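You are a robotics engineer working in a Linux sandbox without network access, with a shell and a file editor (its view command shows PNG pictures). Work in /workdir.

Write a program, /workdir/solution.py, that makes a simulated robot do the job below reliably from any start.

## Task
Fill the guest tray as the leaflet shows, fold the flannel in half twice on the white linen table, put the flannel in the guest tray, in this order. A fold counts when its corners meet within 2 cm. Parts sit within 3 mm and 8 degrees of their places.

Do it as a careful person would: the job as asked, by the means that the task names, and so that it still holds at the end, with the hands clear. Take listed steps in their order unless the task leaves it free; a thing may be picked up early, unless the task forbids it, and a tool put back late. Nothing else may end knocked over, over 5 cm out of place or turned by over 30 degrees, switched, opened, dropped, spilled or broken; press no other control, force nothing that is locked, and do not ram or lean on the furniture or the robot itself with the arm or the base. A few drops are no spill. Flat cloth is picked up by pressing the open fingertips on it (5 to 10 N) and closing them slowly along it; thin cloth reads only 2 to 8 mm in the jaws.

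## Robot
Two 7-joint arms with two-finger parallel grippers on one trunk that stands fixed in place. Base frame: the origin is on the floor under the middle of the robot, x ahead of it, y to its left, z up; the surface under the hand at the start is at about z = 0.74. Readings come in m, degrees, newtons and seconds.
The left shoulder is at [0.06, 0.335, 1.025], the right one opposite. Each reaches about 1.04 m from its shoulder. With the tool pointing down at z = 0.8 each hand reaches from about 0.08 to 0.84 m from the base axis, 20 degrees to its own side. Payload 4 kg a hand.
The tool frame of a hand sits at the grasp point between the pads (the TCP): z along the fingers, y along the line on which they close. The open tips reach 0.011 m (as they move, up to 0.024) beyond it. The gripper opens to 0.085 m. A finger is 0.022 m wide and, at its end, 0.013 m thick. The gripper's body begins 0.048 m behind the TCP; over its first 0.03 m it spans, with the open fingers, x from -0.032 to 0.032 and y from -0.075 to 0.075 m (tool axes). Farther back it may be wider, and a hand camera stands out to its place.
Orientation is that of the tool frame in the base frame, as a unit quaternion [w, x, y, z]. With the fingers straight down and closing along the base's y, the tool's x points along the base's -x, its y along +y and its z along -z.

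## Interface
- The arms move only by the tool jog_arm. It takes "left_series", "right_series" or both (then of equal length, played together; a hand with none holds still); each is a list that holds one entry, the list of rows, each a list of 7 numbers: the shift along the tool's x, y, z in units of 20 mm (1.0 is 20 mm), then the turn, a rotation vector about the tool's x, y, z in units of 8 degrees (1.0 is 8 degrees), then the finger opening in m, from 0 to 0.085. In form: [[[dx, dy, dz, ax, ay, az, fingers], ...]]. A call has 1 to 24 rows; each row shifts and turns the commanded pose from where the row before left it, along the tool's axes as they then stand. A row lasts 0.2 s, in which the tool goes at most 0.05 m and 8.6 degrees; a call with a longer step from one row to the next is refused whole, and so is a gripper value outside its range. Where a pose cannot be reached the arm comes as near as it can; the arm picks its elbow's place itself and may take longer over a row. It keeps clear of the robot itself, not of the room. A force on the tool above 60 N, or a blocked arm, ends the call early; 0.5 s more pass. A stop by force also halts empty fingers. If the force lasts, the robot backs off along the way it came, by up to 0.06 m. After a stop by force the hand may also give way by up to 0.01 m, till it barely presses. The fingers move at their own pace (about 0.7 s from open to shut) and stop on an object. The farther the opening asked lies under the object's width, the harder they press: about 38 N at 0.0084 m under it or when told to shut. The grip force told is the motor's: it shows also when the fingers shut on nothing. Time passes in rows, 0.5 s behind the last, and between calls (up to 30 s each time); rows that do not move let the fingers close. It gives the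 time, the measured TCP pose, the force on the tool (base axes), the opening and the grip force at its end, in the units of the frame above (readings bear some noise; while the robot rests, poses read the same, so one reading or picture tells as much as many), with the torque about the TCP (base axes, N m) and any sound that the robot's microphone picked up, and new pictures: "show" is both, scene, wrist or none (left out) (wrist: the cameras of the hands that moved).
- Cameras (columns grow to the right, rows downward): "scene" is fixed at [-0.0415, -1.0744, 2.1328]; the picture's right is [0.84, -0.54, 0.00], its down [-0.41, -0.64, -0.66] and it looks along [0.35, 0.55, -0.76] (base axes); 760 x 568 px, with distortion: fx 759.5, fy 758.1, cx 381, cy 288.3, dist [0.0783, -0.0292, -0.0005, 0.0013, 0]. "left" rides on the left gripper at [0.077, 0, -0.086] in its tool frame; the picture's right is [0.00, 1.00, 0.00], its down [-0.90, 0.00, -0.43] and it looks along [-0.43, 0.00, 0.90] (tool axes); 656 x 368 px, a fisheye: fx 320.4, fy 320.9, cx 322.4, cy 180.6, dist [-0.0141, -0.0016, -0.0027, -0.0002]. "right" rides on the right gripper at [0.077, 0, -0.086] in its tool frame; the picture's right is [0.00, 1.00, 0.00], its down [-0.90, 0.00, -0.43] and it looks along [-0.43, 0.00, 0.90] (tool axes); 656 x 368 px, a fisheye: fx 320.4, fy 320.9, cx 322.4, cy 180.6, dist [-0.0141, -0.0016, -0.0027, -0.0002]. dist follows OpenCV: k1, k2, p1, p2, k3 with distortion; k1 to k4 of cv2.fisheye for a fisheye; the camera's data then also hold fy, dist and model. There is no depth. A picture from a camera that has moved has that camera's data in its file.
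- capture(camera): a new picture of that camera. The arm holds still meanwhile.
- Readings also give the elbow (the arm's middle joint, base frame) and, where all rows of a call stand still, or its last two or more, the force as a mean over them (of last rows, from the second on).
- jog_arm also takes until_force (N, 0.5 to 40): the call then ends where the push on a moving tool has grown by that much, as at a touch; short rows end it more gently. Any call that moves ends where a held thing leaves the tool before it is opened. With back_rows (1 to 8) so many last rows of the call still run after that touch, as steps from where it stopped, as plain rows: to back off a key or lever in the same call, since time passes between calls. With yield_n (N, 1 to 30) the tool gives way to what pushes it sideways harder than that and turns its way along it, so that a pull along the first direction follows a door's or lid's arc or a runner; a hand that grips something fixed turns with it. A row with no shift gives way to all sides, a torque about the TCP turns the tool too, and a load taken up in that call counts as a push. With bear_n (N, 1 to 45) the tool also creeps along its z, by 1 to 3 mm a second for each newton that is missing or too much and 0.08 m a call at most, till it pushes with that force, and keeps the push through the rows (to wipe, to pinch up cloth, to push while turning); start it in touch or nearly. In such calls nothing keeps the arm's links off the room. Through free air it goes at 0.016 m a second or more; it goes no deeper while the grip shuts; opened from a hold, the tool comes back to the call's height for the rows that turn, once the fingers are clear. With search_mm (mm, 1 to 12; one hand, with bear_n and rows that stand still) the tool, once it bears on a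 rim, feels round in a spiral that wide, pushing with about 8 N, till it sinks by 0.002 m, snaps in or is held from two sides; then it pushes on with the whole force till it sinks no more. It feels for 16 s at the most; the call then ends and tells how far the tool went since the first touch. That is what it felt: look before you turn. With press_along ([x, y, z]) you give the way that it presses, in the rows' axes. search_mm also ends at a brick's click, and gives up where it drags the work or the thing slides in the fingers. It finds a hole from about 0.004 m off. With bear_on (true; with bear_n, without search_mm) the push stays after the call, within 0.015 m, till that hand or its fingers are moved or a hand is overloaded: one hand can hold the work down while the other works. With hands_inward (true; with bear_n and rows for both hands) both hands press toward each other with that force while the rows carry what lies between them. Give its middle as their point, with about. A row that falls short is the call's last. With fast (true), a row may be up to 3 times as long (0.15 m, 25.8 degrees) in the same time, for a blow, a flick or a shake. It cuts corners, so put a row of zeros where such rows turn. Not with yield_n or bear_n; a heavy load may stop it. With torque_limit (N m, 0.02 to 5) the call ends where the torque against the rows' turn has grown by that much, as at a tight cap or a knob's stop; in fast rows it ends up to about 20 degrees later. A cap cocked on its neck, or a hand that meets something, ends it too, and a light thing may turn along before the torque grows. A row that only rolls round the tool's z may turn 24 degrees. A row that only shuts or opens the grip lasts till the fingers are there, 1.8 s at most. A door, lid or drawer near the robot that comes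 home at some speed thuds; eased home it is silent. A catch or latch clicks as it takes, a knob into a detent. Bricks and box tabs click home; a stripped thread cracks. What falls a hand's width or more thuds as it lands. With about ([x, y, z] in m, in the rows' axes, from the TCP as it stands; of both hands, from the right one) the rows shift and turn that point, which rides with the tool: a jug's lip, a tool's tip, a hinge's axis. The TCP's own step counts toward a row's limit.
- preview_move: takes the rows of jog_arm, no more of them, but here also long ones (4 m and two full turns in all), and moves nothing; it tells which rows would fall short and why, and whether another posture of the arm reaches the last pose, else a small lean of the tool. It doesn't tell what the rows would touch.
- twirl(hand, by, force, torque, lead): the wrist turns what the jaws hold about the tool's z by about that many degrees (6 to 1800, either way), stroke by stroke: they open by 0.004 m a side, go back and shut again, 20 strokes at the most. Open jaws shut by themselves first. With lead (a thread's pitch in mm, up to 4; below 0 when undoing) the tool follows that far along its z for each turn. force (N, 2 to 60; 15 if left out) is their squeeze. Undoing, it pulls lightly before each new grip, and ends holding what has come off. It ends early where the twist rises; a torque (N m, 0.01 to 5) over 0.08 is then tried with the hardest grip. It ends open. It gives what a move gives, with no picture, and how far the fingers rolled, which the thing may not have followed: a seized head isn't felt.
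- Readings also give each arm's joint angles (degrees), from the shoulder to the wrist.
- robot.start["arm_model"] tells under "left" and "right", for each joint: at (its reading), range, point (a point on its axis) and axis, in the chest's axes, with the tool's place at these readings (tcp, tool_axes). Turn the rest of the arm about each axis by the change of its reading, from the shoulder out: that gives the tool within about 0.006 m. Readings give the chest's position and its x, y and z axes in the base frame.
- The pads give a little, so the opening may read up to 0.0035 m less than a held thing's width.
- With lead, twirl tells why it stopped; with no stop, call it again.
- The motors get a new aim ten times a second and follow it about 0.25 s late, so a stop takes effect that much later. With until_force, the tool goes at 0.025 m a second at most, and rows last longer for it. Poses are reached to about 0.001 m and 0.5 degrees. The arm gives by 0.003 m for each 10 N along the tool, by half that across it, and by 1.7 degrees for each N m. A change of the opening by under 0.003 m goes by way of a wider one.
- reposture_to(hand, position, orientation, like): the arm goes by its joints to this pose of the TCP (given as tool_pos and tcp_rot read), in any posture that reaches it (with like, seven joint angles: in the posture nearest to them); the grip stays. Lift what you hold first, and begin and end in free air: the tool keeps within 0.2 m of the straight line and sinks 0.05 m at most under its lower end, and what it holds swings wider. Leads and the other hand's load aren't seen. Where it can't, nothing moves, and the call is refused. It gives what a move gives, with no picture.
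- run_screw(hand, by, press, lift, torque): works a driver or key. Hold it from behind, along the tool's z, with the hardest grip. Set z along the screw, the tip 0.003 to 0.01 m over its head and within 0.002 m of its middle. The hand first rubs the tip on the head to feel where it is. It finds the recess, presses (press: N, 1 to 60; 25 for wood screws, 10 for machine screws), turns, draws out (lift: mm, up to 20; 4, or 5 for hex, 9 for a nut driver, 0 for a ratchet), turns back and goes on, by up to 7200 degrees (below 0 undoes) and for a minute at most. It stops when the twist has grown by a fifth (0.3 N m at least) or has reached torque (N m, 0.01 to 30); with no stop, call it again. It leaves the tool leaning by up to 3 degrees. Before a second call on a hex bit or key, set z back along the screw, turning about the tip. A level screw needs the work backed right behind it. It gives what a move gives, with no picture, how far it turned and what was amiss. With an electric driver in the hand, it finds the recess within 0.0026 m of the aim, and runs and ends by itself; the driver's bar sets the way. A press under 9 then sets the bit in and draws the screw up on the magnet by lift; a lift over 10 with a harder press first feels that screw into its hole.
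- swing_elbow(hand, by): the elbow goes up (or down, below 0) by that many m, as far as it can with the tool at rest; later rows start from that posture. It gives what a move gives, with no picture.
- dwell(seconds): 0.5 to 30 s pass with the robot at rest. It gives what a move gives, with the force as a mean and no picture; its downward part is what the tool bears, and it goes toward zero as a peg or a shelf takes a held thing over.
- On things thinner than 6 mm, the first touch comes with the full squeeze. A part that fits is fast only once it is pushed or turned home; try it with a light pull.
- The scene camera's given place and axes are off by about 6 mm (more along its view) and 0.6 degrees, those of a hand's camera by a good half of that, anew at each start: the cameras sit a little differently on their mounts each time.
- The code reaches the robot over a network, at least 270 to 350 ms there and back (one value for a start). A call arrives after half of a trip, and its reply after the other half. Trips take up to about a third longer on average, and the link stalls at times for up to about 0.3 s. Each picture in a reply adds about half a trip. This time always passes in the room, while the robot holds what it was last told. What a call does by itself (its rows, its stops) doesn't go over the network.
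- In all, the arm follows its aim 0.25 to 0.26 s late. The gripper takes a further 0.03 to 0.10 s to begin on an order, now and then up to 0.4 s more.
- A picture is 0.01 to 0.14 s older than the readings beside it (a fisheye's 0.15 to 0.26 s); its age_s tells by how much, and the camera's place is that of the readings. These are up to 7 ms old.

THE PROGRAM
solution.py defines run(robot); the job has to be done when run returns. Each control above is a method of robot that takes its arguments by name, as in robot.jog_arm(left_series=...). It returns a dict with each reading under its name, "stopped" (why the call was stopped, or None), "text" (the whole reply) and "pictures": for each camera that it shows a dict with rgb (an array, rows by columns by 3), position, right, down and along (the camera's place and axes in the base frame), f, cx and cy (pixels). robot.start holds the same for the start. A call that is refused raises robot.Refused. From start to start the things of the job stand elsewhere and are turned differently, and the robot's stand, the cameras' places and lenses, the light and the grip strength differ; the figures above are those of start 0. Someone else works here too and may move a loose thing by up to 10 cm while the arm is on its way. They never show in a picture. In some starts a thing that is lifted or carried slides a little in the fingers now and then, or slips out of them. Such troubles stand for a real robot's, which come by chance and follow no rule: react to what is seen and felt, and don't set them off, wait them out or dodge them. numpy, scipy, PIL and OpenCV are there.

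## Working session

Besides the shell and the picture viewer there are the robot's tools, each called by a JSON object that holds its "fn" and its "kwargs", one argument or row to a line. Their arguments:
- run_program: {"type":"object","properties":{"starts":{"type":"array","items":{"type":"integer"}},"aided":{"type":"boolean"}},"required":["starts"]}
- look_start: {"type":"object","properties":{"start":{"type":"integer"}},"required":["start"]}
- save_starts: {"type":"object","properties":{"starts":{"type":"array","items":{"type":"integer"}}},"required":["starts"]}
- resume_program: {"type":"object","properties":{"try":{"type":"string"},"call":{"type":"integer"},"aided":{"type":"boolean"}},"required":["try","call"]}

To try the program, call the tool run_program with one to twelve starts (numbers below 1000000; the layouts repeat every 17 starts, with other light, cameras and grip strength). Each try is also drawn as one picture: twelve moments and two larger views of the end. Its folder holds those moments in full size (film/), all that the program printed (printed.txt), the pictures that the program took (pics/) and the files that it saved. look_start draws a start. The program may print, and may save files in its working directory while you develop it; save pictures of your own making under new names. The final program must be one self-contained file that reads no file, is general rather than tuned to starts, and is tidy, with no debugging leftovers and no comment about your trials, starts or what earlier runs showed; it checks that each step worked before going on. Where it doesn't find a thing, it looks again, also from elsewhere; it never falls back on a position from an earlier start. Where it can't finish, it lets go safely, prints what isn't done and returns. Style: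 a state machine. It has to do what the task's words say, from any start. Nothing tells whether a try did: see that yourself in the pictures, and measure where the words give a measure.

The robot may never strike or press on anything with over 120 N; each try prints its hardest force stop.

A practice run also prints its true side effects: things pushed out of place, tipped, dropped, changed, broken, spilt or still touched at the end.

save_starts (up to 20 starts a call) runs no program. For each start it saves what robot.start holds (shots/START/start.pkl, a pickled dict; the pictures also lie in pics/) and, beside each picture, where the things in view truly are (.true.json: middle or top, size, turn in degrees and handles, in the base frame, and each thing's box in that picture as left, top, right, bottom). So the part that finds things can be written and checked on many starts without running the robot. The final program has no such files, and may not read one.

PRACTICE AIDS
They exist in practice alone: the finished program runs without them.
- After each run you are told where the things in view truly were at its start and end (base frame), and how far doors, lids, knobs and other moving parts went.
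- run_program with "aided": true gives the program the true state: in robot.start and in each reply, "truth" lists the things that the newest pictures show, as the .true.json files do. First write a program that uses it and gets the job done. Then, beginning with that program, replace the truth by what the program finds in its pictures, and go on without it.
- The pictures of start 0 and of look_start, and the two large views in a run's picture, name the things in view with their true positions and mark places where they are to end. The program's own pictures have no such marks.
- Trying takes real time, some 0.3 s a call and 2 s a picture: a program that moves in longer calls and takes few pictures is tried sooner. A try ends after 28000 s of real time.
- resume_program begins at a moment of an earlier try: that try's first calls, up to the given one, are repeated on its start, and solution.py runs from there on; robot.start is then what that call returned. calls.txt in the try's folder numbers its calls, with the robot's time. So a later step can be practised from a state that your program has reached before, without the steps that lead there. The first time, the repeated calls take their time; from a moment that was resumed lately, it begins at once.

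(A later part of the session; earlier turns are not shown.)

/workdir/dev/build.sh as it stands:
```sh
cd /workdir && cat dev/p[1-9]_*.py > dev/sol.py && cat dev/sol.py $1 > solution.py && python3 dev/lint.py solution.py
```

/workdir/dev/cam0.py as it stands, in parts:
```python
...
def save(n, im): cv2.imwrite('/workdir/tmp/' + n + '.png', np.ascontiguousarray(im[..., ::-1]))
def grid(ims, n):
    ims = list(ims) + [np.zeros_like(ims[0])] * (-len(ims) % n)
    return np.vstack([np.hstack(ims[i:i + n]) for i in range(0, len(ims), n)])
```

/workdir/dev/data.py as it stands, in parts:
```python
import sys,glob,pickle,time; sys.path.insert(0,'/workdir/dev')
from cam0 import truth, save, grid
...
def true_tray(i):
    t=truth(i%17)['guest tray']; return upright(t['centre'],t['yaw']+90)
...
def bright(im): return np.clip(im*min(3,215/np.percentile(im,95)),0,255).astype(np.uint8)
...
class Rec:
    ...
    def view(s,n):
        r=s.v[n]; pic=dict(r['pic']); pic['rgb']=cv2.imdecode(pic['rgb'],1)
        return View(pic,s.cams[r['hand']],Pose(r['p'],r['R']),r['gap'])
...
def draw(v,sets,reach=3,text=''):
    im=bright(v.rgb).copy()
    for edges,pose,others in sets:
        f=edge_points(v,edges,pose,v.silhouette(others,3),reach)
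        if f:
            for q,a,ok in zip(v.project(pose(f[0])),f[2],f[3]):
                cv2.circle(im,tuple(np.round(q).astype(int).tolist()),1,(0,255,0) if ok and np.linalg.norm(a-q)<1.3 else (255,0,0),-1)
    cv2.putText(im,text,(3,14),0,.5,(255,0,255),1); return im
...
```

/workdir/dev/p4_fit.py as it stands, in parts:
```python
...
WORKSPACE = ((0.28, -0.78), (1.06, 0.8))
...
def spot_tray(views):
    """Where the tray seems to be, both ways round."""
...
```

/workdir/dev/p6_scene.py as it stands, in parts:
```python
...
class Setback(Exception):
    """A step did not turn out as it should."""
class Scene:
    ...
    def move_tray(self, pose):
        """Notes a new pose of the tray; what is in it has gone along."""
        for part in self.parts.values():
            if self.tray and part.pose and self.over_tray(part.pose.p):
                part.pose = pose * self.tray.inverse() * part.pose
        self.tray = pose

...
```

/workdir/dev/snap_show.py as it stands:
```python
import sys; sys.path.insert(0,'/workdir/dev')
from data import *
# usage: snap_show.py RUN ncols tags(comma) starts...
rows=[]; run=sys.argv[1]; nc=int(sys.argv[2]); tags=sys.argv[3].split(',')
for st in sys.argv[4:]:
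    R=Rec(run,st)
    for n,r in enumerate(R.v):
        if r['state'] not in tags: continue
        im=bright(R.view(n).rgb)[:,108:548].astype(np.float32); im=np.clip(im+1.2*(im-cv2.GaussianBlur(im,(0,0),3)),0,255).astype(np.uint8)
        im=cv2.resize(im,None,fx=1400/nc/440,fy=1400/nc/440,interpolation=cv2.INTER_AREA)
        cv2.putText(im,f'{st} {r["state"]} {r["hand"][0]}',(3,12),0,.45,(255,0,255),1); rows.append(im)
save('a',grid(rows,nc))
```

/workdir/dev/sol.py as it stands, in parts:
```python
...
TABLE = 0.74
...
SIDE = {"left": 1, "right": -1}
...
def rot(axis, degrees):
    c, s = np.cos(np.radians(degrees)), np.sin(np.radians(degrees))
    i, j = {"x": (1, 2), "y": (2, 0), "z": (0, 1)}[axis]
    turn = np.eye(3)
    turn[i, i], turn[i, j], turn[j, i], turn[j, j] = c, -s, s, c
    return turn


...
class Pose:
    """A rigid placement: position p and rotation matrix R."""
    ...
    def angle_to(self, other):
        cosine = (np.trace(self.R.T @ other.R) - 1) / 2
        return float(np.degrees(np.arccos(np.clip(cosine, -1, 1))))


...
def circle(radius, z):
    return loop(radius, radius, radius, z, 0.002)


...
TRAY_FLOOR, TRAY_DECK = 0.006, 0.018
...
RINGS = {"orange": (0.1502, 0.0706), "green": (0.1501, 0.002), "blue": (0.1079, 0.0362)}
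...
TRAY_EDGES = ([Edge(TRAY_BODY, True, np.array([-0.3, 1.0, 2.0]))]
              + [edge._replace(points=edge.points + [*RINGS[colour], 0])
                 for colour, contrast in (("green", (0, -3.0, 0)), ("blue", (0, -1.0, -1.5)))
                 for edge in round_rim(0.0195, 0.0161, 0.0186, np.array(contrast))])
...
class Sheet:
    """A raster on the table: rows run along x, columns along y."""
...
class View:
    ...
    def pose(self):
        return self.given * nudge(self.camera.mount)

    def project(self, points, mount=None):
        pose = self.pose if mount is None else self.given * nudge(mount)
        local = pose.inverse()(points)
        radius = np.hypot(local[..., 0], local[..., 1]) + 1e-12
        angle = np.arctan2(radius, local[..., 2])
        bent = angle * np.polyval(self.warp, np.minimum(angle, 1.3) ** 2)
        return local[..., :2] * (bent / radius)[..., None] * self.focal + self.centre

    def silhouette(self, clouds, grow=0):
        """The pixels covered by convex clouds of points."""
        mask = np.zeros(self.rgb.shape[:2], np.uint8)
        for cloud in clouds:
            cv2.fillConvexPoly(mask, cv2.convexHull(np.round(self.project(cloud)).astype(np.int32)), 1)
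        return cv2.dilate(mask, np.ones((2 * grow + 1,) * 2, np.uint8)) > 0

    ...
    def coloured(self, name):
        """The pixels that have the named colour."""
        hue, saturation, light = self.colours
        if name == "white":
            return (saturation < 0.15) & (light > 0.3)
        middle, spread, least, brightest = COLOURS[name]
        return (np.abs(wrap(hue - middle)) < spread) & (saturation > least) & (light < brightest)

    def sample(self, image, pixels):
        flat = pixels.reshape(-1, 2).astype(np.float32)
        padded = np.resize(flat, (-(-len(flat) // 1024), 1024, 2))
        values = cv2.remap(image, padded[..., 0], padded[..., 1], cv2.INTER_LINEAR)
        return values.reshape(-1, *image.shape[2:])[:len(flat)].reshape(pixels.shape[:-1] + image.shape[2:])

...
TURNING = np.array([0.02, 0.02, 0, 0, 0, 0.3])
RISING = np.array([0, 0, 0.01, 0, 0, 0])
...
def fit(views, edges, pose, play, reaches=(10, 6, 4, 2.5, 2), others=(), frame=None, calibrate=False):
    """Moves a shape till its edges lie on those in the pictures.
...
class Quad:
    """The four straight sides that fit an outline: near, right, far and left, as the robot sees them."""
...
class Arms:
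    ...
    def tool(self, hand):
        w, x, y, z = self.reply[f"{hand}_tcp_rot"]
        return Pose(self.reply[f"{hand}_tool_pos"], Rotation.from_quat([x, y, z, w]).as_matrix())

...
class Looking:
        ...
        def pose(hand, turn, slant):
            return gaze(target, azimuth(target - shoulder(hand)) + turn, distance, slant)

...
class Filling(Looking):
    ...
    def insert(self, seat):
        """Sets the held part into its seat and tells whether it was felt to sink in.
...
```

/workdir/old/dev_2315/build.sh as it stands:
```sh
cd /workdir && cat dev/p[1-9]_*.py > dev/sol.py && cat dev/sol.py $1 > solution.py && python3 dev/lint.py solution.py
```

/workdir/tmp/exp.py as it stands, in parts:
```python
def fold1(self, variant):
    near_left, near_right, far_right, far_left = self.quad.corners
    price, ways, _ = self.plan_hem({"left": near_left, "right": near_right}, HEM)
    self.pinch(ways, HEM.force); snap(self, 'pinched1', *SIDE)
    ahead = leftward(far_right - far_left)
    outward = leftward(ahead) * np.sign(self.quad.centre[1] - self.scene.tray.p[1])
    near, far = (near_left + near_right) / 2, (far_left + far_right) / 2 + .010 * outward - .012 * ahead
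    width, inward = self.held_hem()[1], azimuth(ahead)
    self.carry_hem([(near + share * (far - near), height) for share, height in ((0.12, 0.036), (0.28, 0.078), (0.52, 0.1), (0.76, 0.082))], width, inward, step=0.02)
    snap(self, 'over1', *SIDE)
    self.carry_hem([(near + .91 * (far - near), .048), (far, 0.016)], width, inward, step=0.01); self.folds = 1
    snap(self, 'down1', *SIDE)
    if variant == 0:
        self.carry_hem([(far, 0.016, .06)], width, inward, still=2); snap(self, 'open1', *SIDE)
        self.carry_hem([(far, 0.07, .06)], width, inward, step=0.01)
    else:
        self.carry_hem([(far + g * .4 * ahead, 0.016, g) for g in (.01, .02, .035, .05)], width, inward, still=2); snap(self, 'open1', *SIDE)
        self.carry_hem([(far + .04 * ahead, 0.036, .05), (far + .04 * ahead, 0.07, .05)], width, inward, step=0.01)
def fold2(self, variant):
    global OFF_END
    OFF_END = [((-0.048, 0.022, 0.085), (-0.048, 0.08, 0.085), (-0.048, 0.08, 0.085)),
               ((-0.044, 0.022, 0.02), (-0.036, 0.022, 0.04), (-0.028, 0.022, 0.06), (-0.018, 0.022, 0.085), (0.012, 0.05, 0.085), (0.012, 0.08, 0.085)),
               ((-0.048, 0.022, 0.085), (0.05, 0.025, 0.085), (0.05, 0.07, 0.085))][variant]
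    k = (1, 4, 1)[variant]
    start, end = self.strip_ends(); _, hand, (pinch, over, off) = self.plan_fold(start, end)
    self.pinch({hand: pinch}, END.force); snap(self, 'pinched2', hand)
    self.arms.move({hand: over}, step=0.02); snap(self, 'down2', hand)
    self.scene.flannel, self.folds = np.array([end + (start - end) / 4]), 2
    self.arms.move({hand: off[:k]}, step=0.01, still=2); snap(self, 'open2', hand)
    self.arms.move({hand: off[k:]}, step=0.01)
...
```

View /workdir/tmp/a.png

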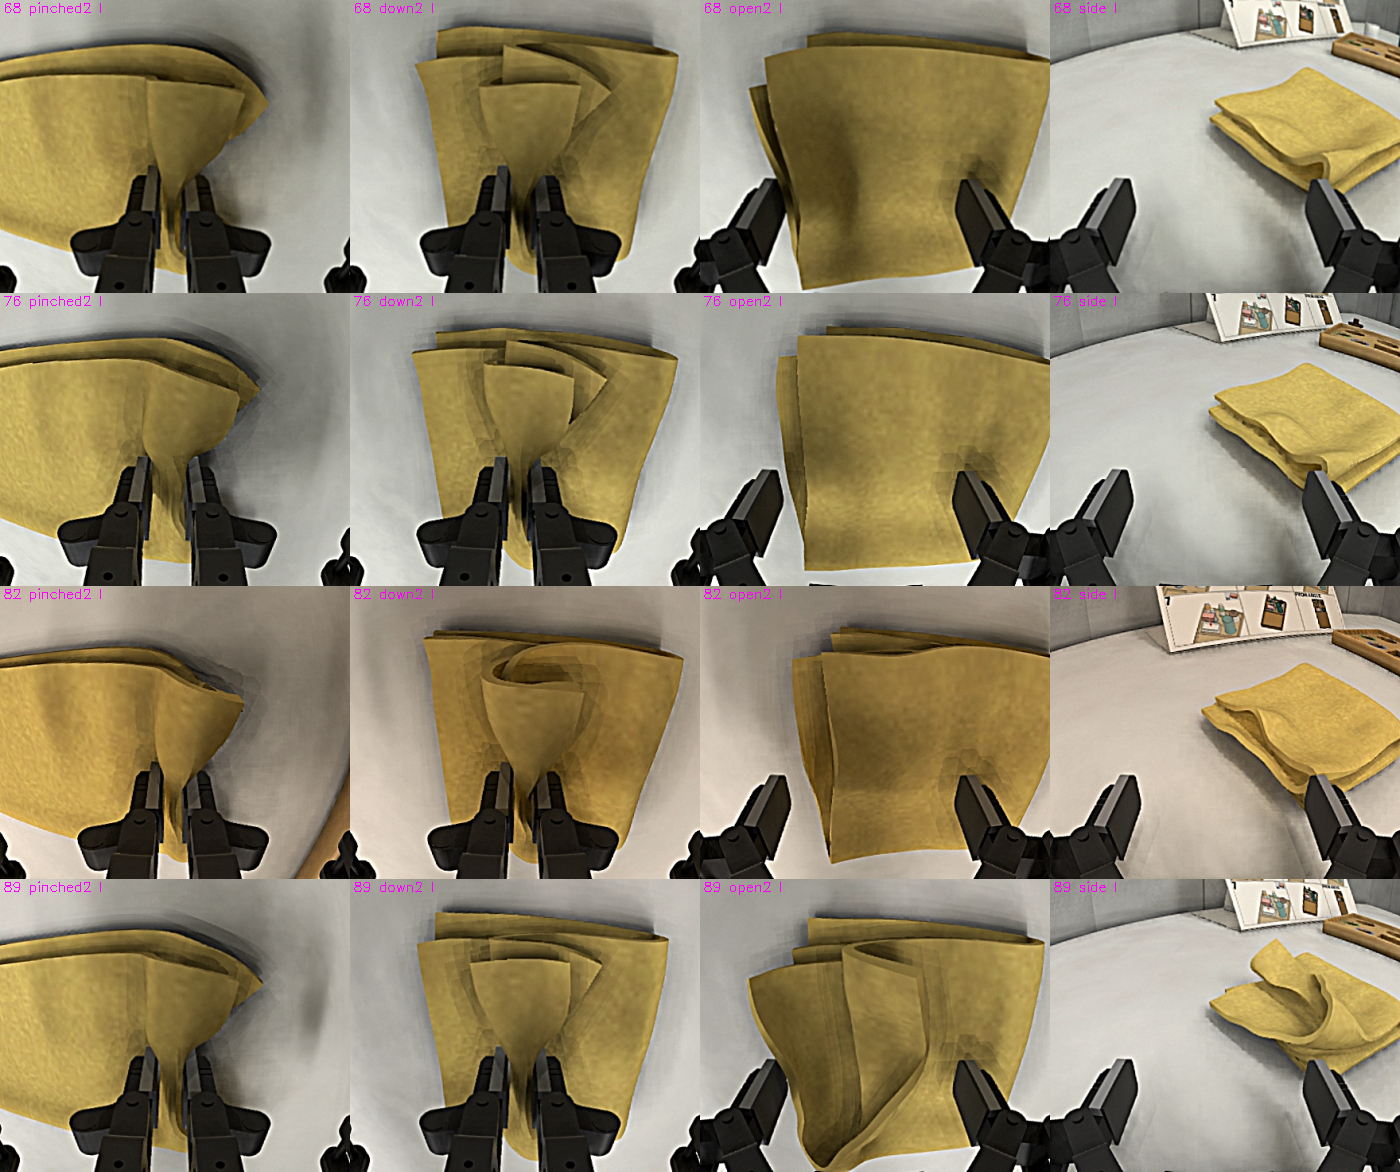

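```bash
cd /workdir && python3 dev/snap_show.py 055 4 down1,open1 68 72 73 82 
```

```text
(no output)
```

View /workdir/tmp/a.png

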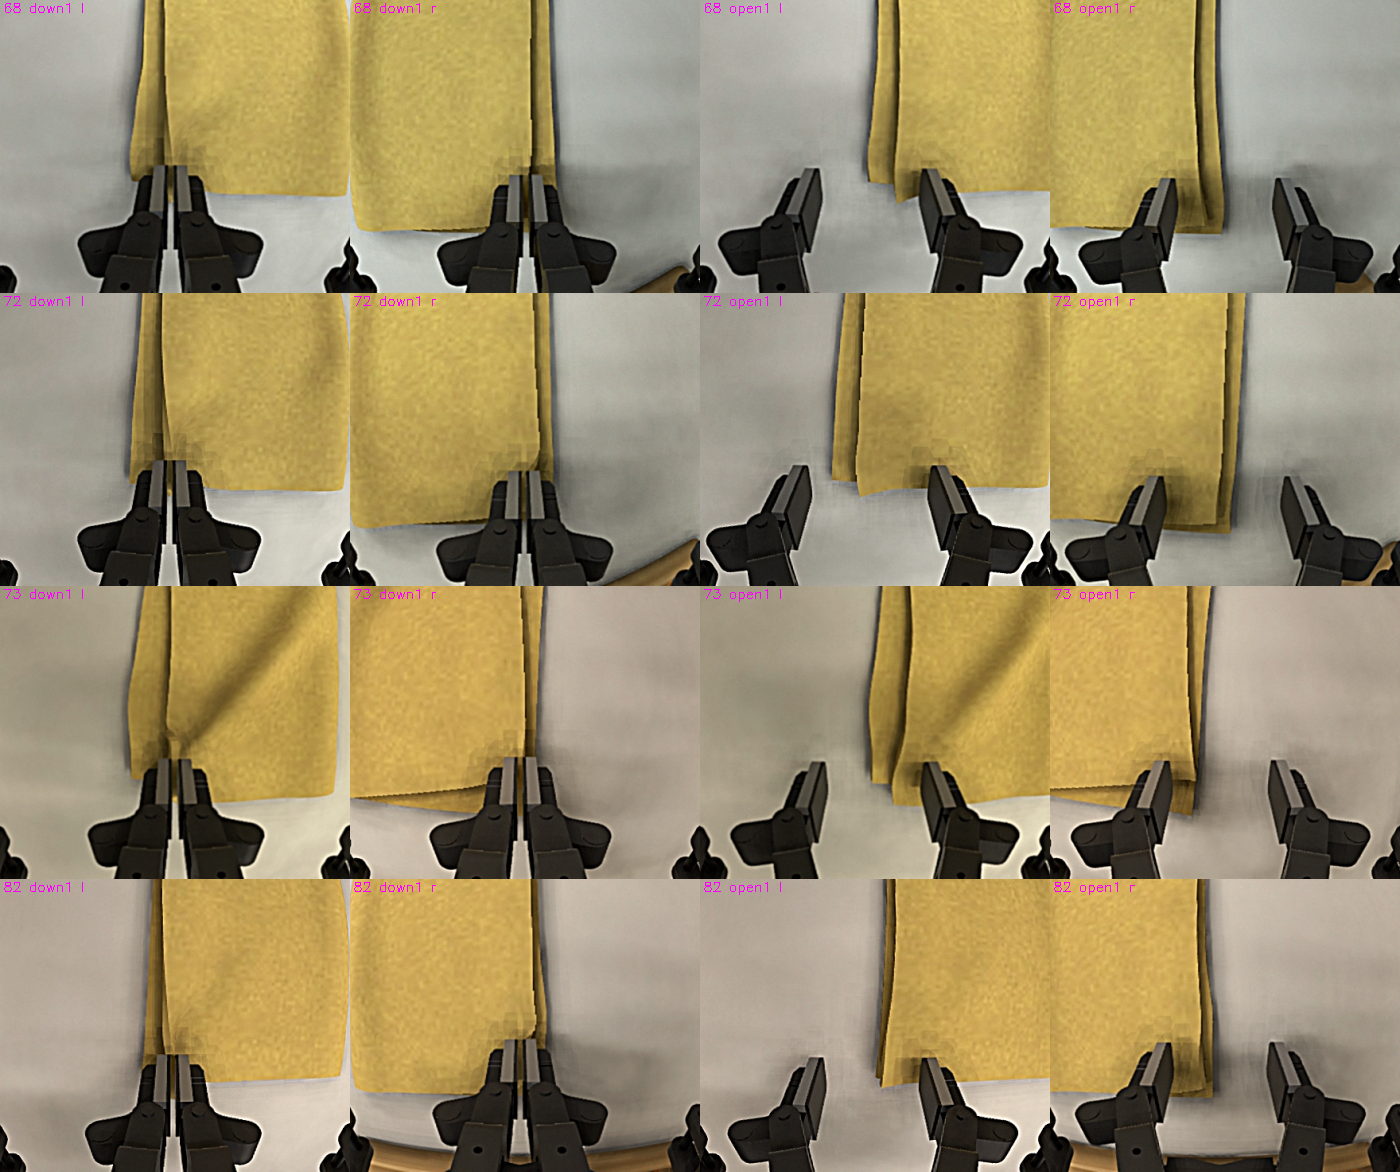

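```bash
cd /workdir && cat > dev/ortho_show.py <<'EOF'
import sys; sys.path.insert(0,'/workdir/dev')
from data import *
# usage: ortho_show.py RUN ncols tags height half starts... : snapshots laid on a plane round the fingertips, with the last outline
rows=[]; run=sys.argv[1]; nc=int(sys.argv[2]); tags=sys.argv[3].split(','); z=float(sys.argv[4]); H=float(sys.argv[5]); N=1400//nc
for st in sys.argv[6:]:
    R=Rec(run,st); last=None
    for n,r in enumerate(R.v):
        if r['state'] not in tags: continue
        last=r['flannel'] if len(r['flannel'])>9 else [q['flannel'] for q in R.v[:n] if q['flannel'] is not None and len(q['flannel'])>9][-1]
        v=R.view(n); t=v.tool((0,0,.024)); q=Quad(last); tip=t.copy()
        if r['state'][-1]=='1' and r['state']!='pinched1': t=q.corners[3 if r['hand']=='left' else 2]
        if r['state'][-1]=='2' and r['state']!='pinched2': t=max(q.corners[2:],key=lambda c:abs(c[1]-r['tray'][0][1]))-[.02,0]
        a=np.linspace(H,-H,N); A,B=np.meshgrid(a,a,indexing='ij'); px=v.project(np.dstack([t[0]+A,t[1]+B,np.full_like(A,TABLE+z)]))
        im=v.sample(bright(v.rgb),px).astype(np.float32); im=np.clip(im+1.2*(im-cv2.GaussianBlur(im,(0,0),3)),0,255).astype(np.uint8)
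        to=lambda p:(int((H-(p[1]-t[1]))/2/H*N),int((H-(p[0]-t[0]))/2/H*N))
        for p in last[::2]: cv2.circle(im,to(p),1,(255,0,0),-1)
        for p in q.corners: cv2.drawMarker(im,to(p),(0,0,255),cv2.MARKER_CROSS,8)
        cv2.drawMarker(im,to(tip),(0,255,0),cv2.MARKER_CROSS,8); cv2.line(im,(5,N-4),(5+int(.005/H*N),N-4),(0,0,255),2)
        cv2.putText(im,f'{st} {r["state"]} {r["hand"][0]}',(3,12),0,.45,(255,0,255),1); rows.append(im)
save('a',grid(rows,nc))
EOF
S="68 72 73 76 78 79 80 82 85 89 93"; python3 dev/ortho_show.py 055 6 down2 .005 .05 $S; cp tmp/a.png tmp/b.png;  python3 dev/ortho_show.py 055 6 over1,down1,open1 .003 .04 68 72 78 80 ; python3 -c "
import cv2,numpy as np
a,b=cv2.imread('tmp/a.png'),cv2.imread('tmp/b.png'); cv2.imwrite('tmp/a.png',np.vstack([b,a]))"
```

```text
(no output)
```

View /workdir/tmp/a.png

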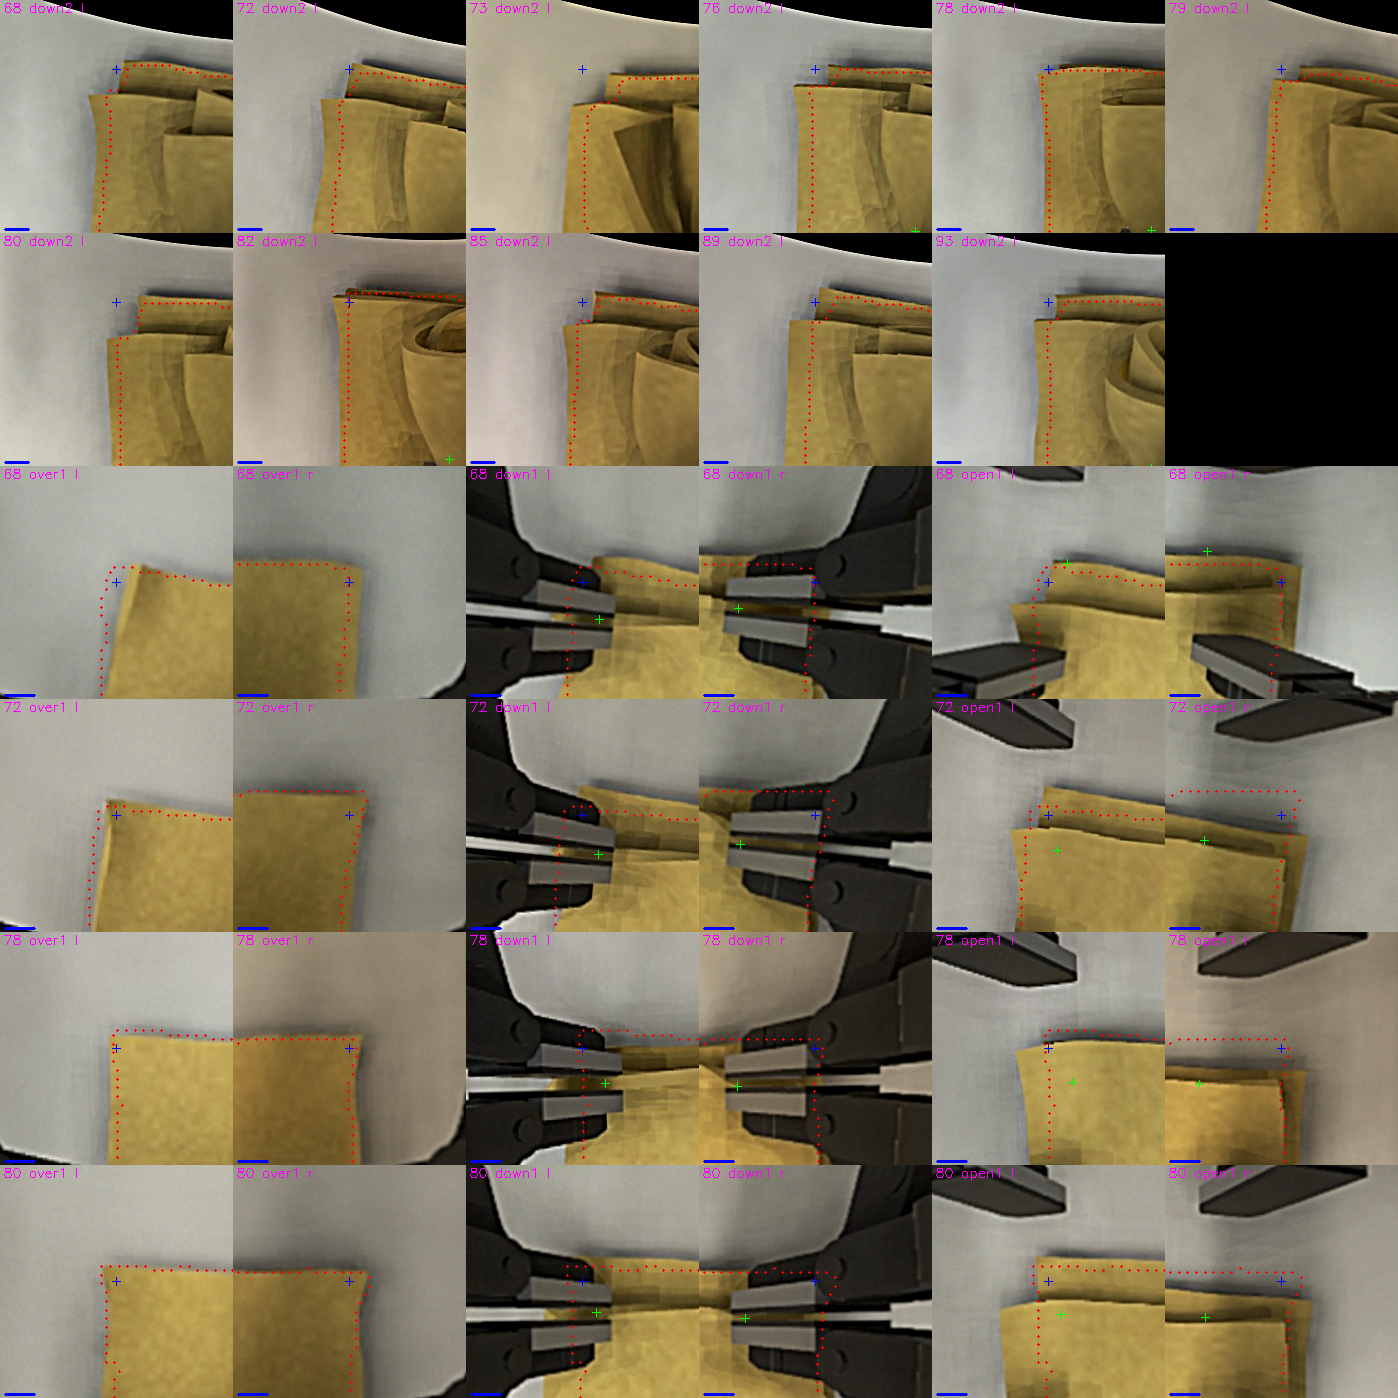

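```bash
cd /workdir && for d in runs/0[3-5]*_start*; do [ -f $d/log.txt ] && awk -v d=$d '/ (SPREAD|FOLD_ONCE|FOLD_AGAIN|STOW|UNFOLD|FETCH|PICK|PLACE|LAY_OUT) /{st=$2} /held thing|hem has left|has left/{print d, st, $0}' $d/log.txt | cut -c1-150; done | grep -v "PICK\|PLACE"; grep -v "fit \|view " runs/052_start30/log.txt | sed -n '/ASSESS/,$p' | cut -c1-190 | head -16; grep -l "SPREAD\|FETCH" runs/0[3-5]*/log.txt | wc -l
```

```text
runs/037_start13 SPREAD  409.3   call 138 the held thing left the tool l [474.5 442.7 788.6] F[0.6, -0.2, -0.3] T[0.02, 0.03, -0.03] gap 0.6 r [522.8 
runs/037_start13 SPREAD  409.3 SETBACK stopped in row 4 (left hand): the held thing left the tool; the commanded pose is now the measured one
runs/039_start10 SPREAD  100.7   call 20 the held thing left the tool l [545.7 411.9 799.3] F[-0.1, -0.8, 1.0] T[0.05, 0.07, -0.02] gap 0.3 r [602.4 2
runs/039_start10 SPREAD  100.7 SETBACK stopped in row 4 (left hand): the held thing left the tool; the commanded pose is now the measured one
runs/041_start5 FOLD_ONCE  153.3   call 39 the held thing left the tool l [462.9 371.2 794.5] F[-0.3, -0.5, 0.7] T[0.02, -0.08, 0.04] gap 2.8 r [458.7
runs/041_start5 FOLD_ONCE  153.3 SETBACK stopped in row 4 (right hand): the held thing left the tool; the commanded pose is now the measured one
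runs/043_start10 SPREAD   91.5   call 22 the held thing left the tool l [549.1 411.4 792.6] F[0.6, 0.4, 0.0] T[0.04, 0.1, -0.02] gap 0.0 r [605.9 213.
runs/043_start10 SPREAD   91.5 SETBACK stopped in row 4 (left hand): the held thing left the tool; the commanded pose is now the measured one
runs/043_start10 SPREAD  384.0   call 122 the held thing left the tool l [598.2 387.2 908.7] F[1.1, 3.3, 2.7] T[-0.28, -0.03, 0.04] gap 0.1 r [477.2 2
runs/043_start10 SPREAD  384.0 SETBACK stopped in row 5 (left hand): the held thing left the tool; the commanded pose is now the measured one
runs/049_start0 SPREAD  323.9   call 108 the held thing left the tool l [612.3 341.8 806.3] F[0.7, 0.3, 1.9] T[0.12, -0.06, -0.06] gap 0.1 r [530.1 26
runs/049_start0 SPREAD  323.9 SETBACK stopped in row 4 (left hand): the held thing left the tool; the commanded pose is now the measured one
runs/049_start0 FOLD_ONCE  397.8   call 136 the held thing left the tool l [409.6 378.2 795.8] F[-0.2, -0.3, -0.7] T[-0.01, -0.11, 0.05] gap 2.2 r [45
runs/049_start0 FOLD_ONCE  397.8 SETBACK stopped in row 4 (right hand): the held thing left the tool; the commanded pose is now the measured one
runs/049_start10 SPREAD  329.9   call 107 the held thing left the tool l [441.7 390.0 795.4] F[-0.6, 0.9, -0.1] T[-0.12, 0.04, -0.07] gap 4.3 r [445.0
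runs/049_start10 SPREAD  329.9 SETBACK stopped in row 4 (right hand): the held thing left the tool; the commanded pose is now the measured one
runs/049_start12 SPREAD  289.7   call 93 the held thing left the tool l [514.7 290.7 932.7] F[0.0, -1.1, 0.9] T[0.11, 0.01, -0.03] gap 0.1 r [488.4 17
runs/049_start12 SPREAD  289.7 SETBACK stopped in row 5 (left hand): the held thing left the tool; the commanded pose is now the measured one
runs/049_start12 SPREAD  317.5   call 103 the held thing left the tool l [394.0 188.4 974.8] F[-0.3, -0.7, -0.5] T[0.03, 0.06, 0.05] gap 3.5 r [395.7 
runs/049_start12 SPREAD  317.5 SETBACK stopped in row 7 (right hand): the held thing left the tool; the commanded pose is now the measured one
runs/049_start12 SPREAD  344.7   call 113 the held thing left the tool l [415.9 279.2 909.7] F[0.8, -1.7, 0.3] T[0.14, 0.0, -0.02] gap 0.0 r [366.9 13
runs/049_start12 SPREAD  344.7 SETBACK stopped in row 4 (left hand): the held thing left the tool; the commanded pose is now the measured one
runs/049_start5 SPREAD  347.9   call 116 the held thing left the tool l [392.7 293.7 788.4] F[0.0, 0.5, 0.0] T[-0.04, 0.01, -0.04] gap 0.0 r [395.6 18
runs/049_start5 SPREAD  347.9 SETBACK stopped in row 14 (left hand): the held thing left the tool; the commanded pose is now the measured one
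runs/050_start11 FOLD_ONCE  152.3   call 43 the held thing left the tool l [474.5 325.1 792.9] F[0.1, 0.4, 0.0] T[0.03, -0.01, 0.02] gap 4.0 r [456.7 
runs/050_start11 FOLD_ONCE  152.3 SETBACK stopped in row 4 (right hand): the held thing left the tool; the commanded pose is now the measured one
runs/052_start23 SPREAD  840.5   call 288 the held thing left the tool l [519.6 -259.8 938.7] F[-0.3, -0.8, 0.7] T[0.06, -0.01, -0.02] gap 0.4 r [562.
runs/052_start23 SPREAD  840.5 SETBACK stopped in row 6 (left hand): the held thing left the tool; the commanded pose is now the measured one
runs/052_start30 SPREAD  410.4 SETBACK the hem has left the fingers
runs/052_start30 SPREAD  693.5   call 230 the held thing left the tool l [461.2 -175.0 786.7] F[-0.1, 0.2, 3.1] T[0.17, 0.01, 0.04] gap 0.1 r [485.1 -
runs/052_start30 SPREAD  693.5 SETBACK stopped in row 4 (left hand): the held thing left the tool; the commanded pose is now the measured one
 372.6 ASSESS call 126
 377.9   quad 0 [552.9 370.4] [214.6 209.9 198.7 107.2] yaw 17.7 blunt 0 ragged 24.2 area 0.42 SPREAD
 377.9 SPREAD call 127
 384.7   call 130 the force on the tool change r [505.1 250.2 766.6] F[0.1, -0.3, 0.3] T[-0.02, -0.02, -0.04] gap 39.7
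 388.7   call 131  r [525.2 255.4 767.6] F[-1.2, 0.1, 7.0] T[0.01, -0.03, 0.02] gap 3.5
 388.7   pinch right gap 3.5 tip [525.8 264.1 745.2]
 391.5   call 132 the force on the tool change l [454.8 435.5 766.3] F[-0.2, 0.8, 1.0] T[-0.01, -0.03, -0.01] gap 40.3
 395.4   call 133  l [471.0 442.5 767.8] F[-2.2, -1.0, 5.7] T[0.02, 0.02, -0.01] gap 2.9
 395.4   pinch left gap 2.9 tip [475.5 437.3 744.8]
 410.4   call 137 the force on the tool change l [292.5 -155.6 1062.4] F[0.6, 0.3, -0.2] T[0.03, -0.02, 0.02] gap 0.0 r [294.0 -367.6 1062.6] F[-0.5, -0.6, -1.6] T[0.01, -0.01, 0.03] gap 3.3
 410.4 SETBACK the hem has left the fingers
 434.0 ASSESS call 145
 440.6   swing_elbow
 445.5   quad 0 [523.7 -265.9] [144.3 174.2 260.3 358.1] yaw -13.3 blunt 0 ragged 22.4 area 0.42 SPREAD
 445.5 SPREAD call 150
 445.5 UNFOLD call 150
106
```

```bash
cd /workdir && python3 dev/snap_show.py 055 4 pinched1 68 72 79 82 78 85; grep -h "pinch " runs/05[0125]_*/log.txt | awk '$5<30{printf "%s%s ", substr($3,1,1), $5}' | tr ' ' '\n' | awk '{v=int(substr($1,2)); h[substr($1,1,1) v]++} END{for(k in h) print k, h[k]}' | sort -V | tr '\n' ';'
```

```text
l0 2;l1 1;l2 15;l3 44;l4 16;l5 3;l6 7;l7 13;l8 22;l9 10;l10 4;l11 3;l12 5;l13 2;l14 1;l15 3;l16 2;r0 5;r1 2;r2 33;r3 46;r4 22;r5 1;r6 2;r7 7;r8 1;r9 1;r10 3;r11 2;r12 3;r13 1;r16 1;
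```

View /workdir/tmp/a.png

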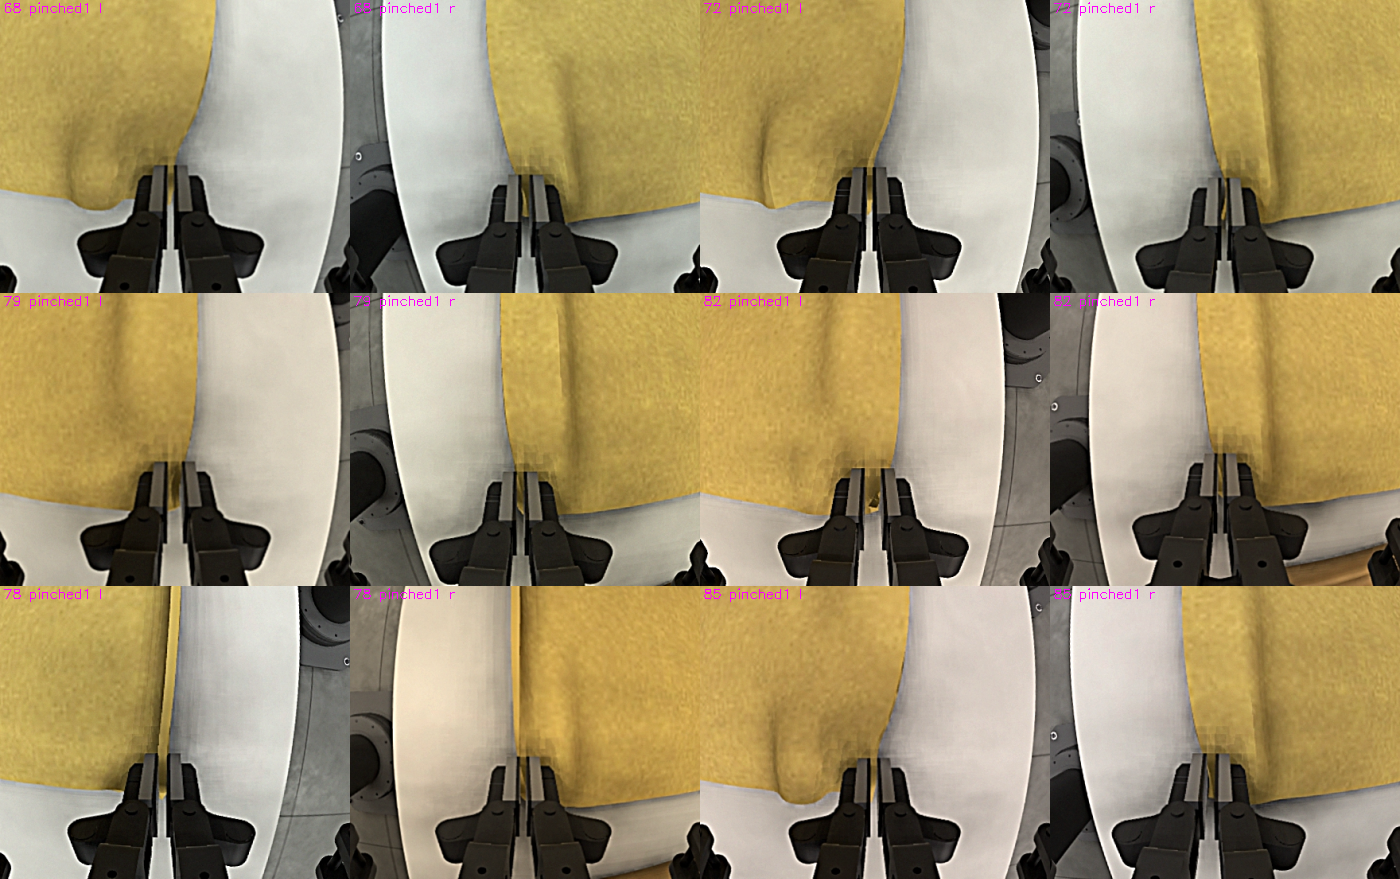

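```bash
cd /workdir && grep -h "fit survey" runs/05[2-5]_*/log.txt | awk '{for(i=1;i<=NF;i++) if($i=="share") print $(i+1)}' | sort -n | head -14 | tr '\n' ' '; cat > tmp/t58.py <<'EOF'
import sys; sys.path.insert(0,'dev')
from data import *
R=Rec('055',90); vs=[R.view(n) for n in range(11) if R.v[n]['hand']=='left']
T=Pose(*R.d['tray']); print(T.p,T.yaw, R.cams['left'].mount.round(4))
for c in R.cams.values(): c.mount=np.zeros(6)
for h in SIDE:
    vs=[R.view(n) for n in range(11) if R.v[n]['hand']==h]
    m=fit(vs,TRAY_EDGES,T,TURNING+RISING/20,(20,14,8,5,3,2,2),calibrate=True); print(h,m.share,m.count,m.pose.p,m.pose.yaw,R.cams[h].mount.round(4))
    if h=='left': save('a',grid([draw(v,[(TRAY_EDGES,m.pose,[])]) for v in vs[1:]],2))
EOF
python3 tmp/t58.py
```

```text
0.65 0.68 0.88 0.88 0.88 0.88 0.89 0.90 0.90 0.90 0.90 0.91 0.91 0.92 [ 0.61000553 -0.08963076  0.74      ] -14.619575663186898 [-0.0034  0.0003 -0.0043  0.0043 -0.0035 -0.0011]
left 0.6506804925469863 1543 [ 0.61360361 -0.08640102  0.73949601] -14.532088113253174 [-0.0034  0.0003 -0.0043  0.0043 -0.0035 -0.0011]
right 0.6497354497354497 1890 [ 0.61363261 -0.08636571  0.73914842] -14.760679533659015 [ 0.0016 -0.0014 -0.0081  0.0007 -0.005   0.003 ]
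```

View /workdir/tmp/a.png

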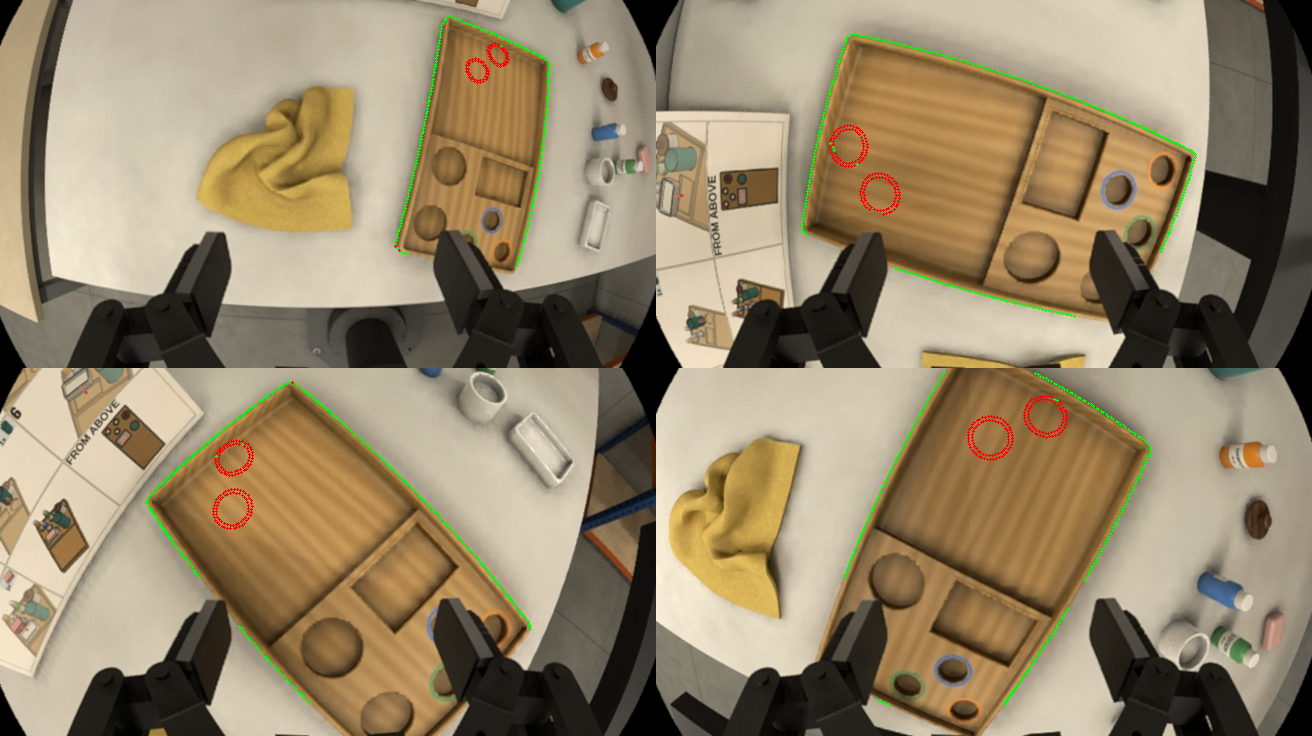

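```bash
cd /workdir && cat > dev/ed.py <<'EOF'
def apply(*jobs):
    out = {}
    for path, pairs in jobs:
        path = '/workdir/dev/' + path; s = out.get(path) or open(path).read()
        for a, b in pairs:
            assert s.count(a) == 1, (path, a[:80], s.count(a))
            s = s.replace(a, b)
        out[path] = s
    for p, s in out.items(): open(p, 'w').write(s)
def between(path, a, b):
    s = open('/workdir/dev/' + path).read(); i = s.index(a); return s[i:s.index(b, i + 1)]
EOF
python3 - <<'EOF'
import sys; sys.path.insert(0,'/workdir/dev')
from ed import *
apply(("p4_fit.py", [
 ('''    """Where the tray seems to be, both ways round."""
''', '''    """Where the tray seems to be, if anywhere; the rings' colours tell which way round it stands."""
    def rings(pose):
        return min(sum(np.sum(view.silhouette([pose(circle(0.026, TRAY_DECK) + (*RINGS[colour], 0))]) & view.coloured(colour))
                       for view in views) for colour in ("green", "blue"))

'''),
 ('''    return [pose, pose * Pose(R=rot("z", 180))] if score > 0.35 else []''', '''    return max(pose, pose * Pose(R=rot("z", 180)), key=rings) if score > 0.35 else None'''),
]), ("p6_scene.py", [
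 (between("p6_scene.py", "        guesses = spot_tray(views)", "    def check_tray"), '''        guess = spot_tray(views)
        if guess is None:
            raise Setback("the tray is not in sight")
        self.move_tray(fit(views, TRAY_EDGES, guess, TURNING, (14, 8, 4)).pose)

''')]), ("p8_job.py", [("match.share < 0.7 or", "match.share < 0.75 or")]))
EOF
sh dev/build.sh; cat > tmp/t59.py <<'EOF'
import sys,re; sys.path.insert(0,'dev')
from data import *
from multiprocessing import Pool
def one(d):
    run,st=re.match(r'runs/(\d+)_start(\d+)',d).groups(); R=Rec(run,st)
    for c in R.cams.values(): c.mount=np.zeros(6); c.white=None
    vs=[R.view(n) for n in range(4)]; P=spot_tray(vs); T=true_tray(int(st))
    f=lambda pose:[int(sum(np.sum(v.silhouette([pose(circle(0.026, TRAY_DECK) + (*RINGS[c], 0))]) & v.coloured(c)) for v in vs)) for c in ("green","blue")]
    return '%s:%s%s/%s'%(st,'' if P.angle_to(T)<8 else 'WRONG',min(f(P)),min(f(P*Pose(R=rot('z',180)))))
print(*Pool(2).map(one,[d[:-8] for d in sorted(glob.glob('runs/05[1-5]_*/rec.pkl'))]))
EOF
python3 tmp/t59.py
```

```text
0:0/0 10:0/0 11:WRONG0/0 12:0/0 14:0/0 17:0/0 21:0/0 22:WRONG0/0 28:WRONG0/0 4:0/0 5:WRONG0/0 8:0/0 18:0/0 19:WRONG0/0 20:0/0 22:WRONG0/0 23:WRONG0/0 25:0/0 26:0/0 28:WRONG0/0 30:0/0 32:0/0 33:0/0 38:0/0 34:0/0 35:0/0 36:WRONG0/0 37:0/0 39:WRONG0/0 40:WRONG0/0 41:0/0 42:0/0 43:0/0 45:WRONG0/0 47:0/0 49:0/0 51:0/0 52:0/0 53:WRONG0/0 55:0/0 56:WRONG0/0 57:WRONG0/0 60:0/0 62:WRONG0/0 63:0/0 64:0/0 65:0/0 67:0/0 68:0/0 72:0/0 73:WRONG0/0 76:0/0 78:0/0 79:WRONG0/0 80:0/0 82:0/0 85:0/0 89:0/0 90:WRONG0/0 93:0/0
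```

```bash
cd /workdir && sed -i "s|return '%s:%s%s/%s'.*|T=Pose(P.p,T.R); return '%s:%s/%s'%(st,f(T),f(T*Pose(R=rot('z',180))))|" tmp/t59.py && python3 tmp/t59.py | tr -d '[]' | sed 's/, /,/g'
```

```text
0:0,13/0,0 10:0,2/0,0 11:0,0/0,0 12:0,31/0,0 14:0,4/0,0 17:0,3/0,0 21:0,0/0,0 22:0,31/0,0 28:0,14/0,0 4:0,5/0,0 5:0,0/0,0 8:0,11/0,0 18:0,38/0,0 19:0,8/0,0 20:0,2/0,0 22:0,11/0,0 23:0,12/0,0 25:0,3/0,0 26:0,19/0,0 28:0,20/0,0 30:0,40/0,0 32:0,1/0,0 33:0,4/0,0 38:0,5/0,0 34:0,13/0,0 35:0,3/0,0 36:0,7/0,0 37:0,9/0,0 39:0,0/0,0 40:0,35/0,0 41:0,23/0,0 42:0,4/0,0 43:0,4/0,0 45:0,1/0,0 47:0,33/0,0 49:0,9/0,0 51:0,30/0,0 52:0,10/0,0 53:0,2/0,0 55:0,0/0,0 56:0,28/0,0 57:0,37/0,0 60:0,45/0,0 62:0,1/0,0 63:0,8/0,0 64:0,10/0,0 65:0,0/0,0 67:0,47/0,0 68:0,14/0,0 72:0,0/0,0 73:0,5/0,0 76:0,7/0,0 78:0,11/0,0 79:0,0/0,0 80:0,24/0,0 82:0,16/0,0 85:0,6/0,0 89:0,2/0,0 90:0,0/0,0 93:0,25/0,0
```

```bash
cd /workdir && python3 - <<'EOF'
import sys; sys.path.insert(0,'/workdir/dev')
from ed import *
apply(("p4_fit.py", [
 (between("p4_fit.py", '''    """Where the tray seems to be, if''', "    sheet = Sheet(*WORKSPACE, 0.005)"), '''    """Where the tray seems to be, if anywhere; its green and blue rings tell which way round it stands."""
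    def redness(pose):
        rings = [pose(circle(0.024, TRAY_DECK) + (*RINGS[colour], 0)) for colour in ("green", "blue")]
        tones = np.vstack([view.tones[view.silhouette(rings) & view.clear] for view in views])
        return np.percentile(tones[:, 1] / (tones[:, 0] + 0.04), 10) if len(tones) else np.inf

'''),
 ('max(pose, pose * Pose(R=rot("z", 180)), key=rings)', 'min(pose, pose * Pose(R=rot("z", 180)), key=redness)')]))
EOF
sh dev/build.sh; cat > tmp/t59.py <<'EOF'
import sys,re; sys.path.insert(0,'dev')
from data import *
from multiprocessing import Pool
def one(d):
    run,st=re.match(r'runs/(\d+)_start(\d+)',d).groups(); R=Rec(run,st)
    for c in R.cams.values(): c.mount=np.zeros(6); c.white=None
    views=[R.view(n) for n in range(4)]; P=spot_tray(views); T=true_tray(int(st))
    def f(pose):
        rings = [pose(circle(0.024, TRAY_DECK) + (*RINGS[colour], 0)) for colour in ("green", "blue")]
        tones = np.vstack([view.tones[view.silhouette(rings) & view.clear] for view in views])
        return np.percentile(tones[:, 1] / (tones[:, 0] + 0.04), 10)
    return P.angle_to(T)<8,f(P),f(P*Pose(R=rot('z',180)))
o=np.array(Pool(2).map(one,[d[:-8] for d in sorted(glob.glob('runs/05[1-5]_*/rec.pkl'))])); print(o[:,0].mean(),o[:,1:].min(0),o[:,1:].max(0),(o[:,2]-o[:,1]).min())
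EOF
python3 tmp/t59.py
```

```text
1.0 [-0.08408451  0.16804834] [-0.01302298  0.24003522] 0.20513503
```

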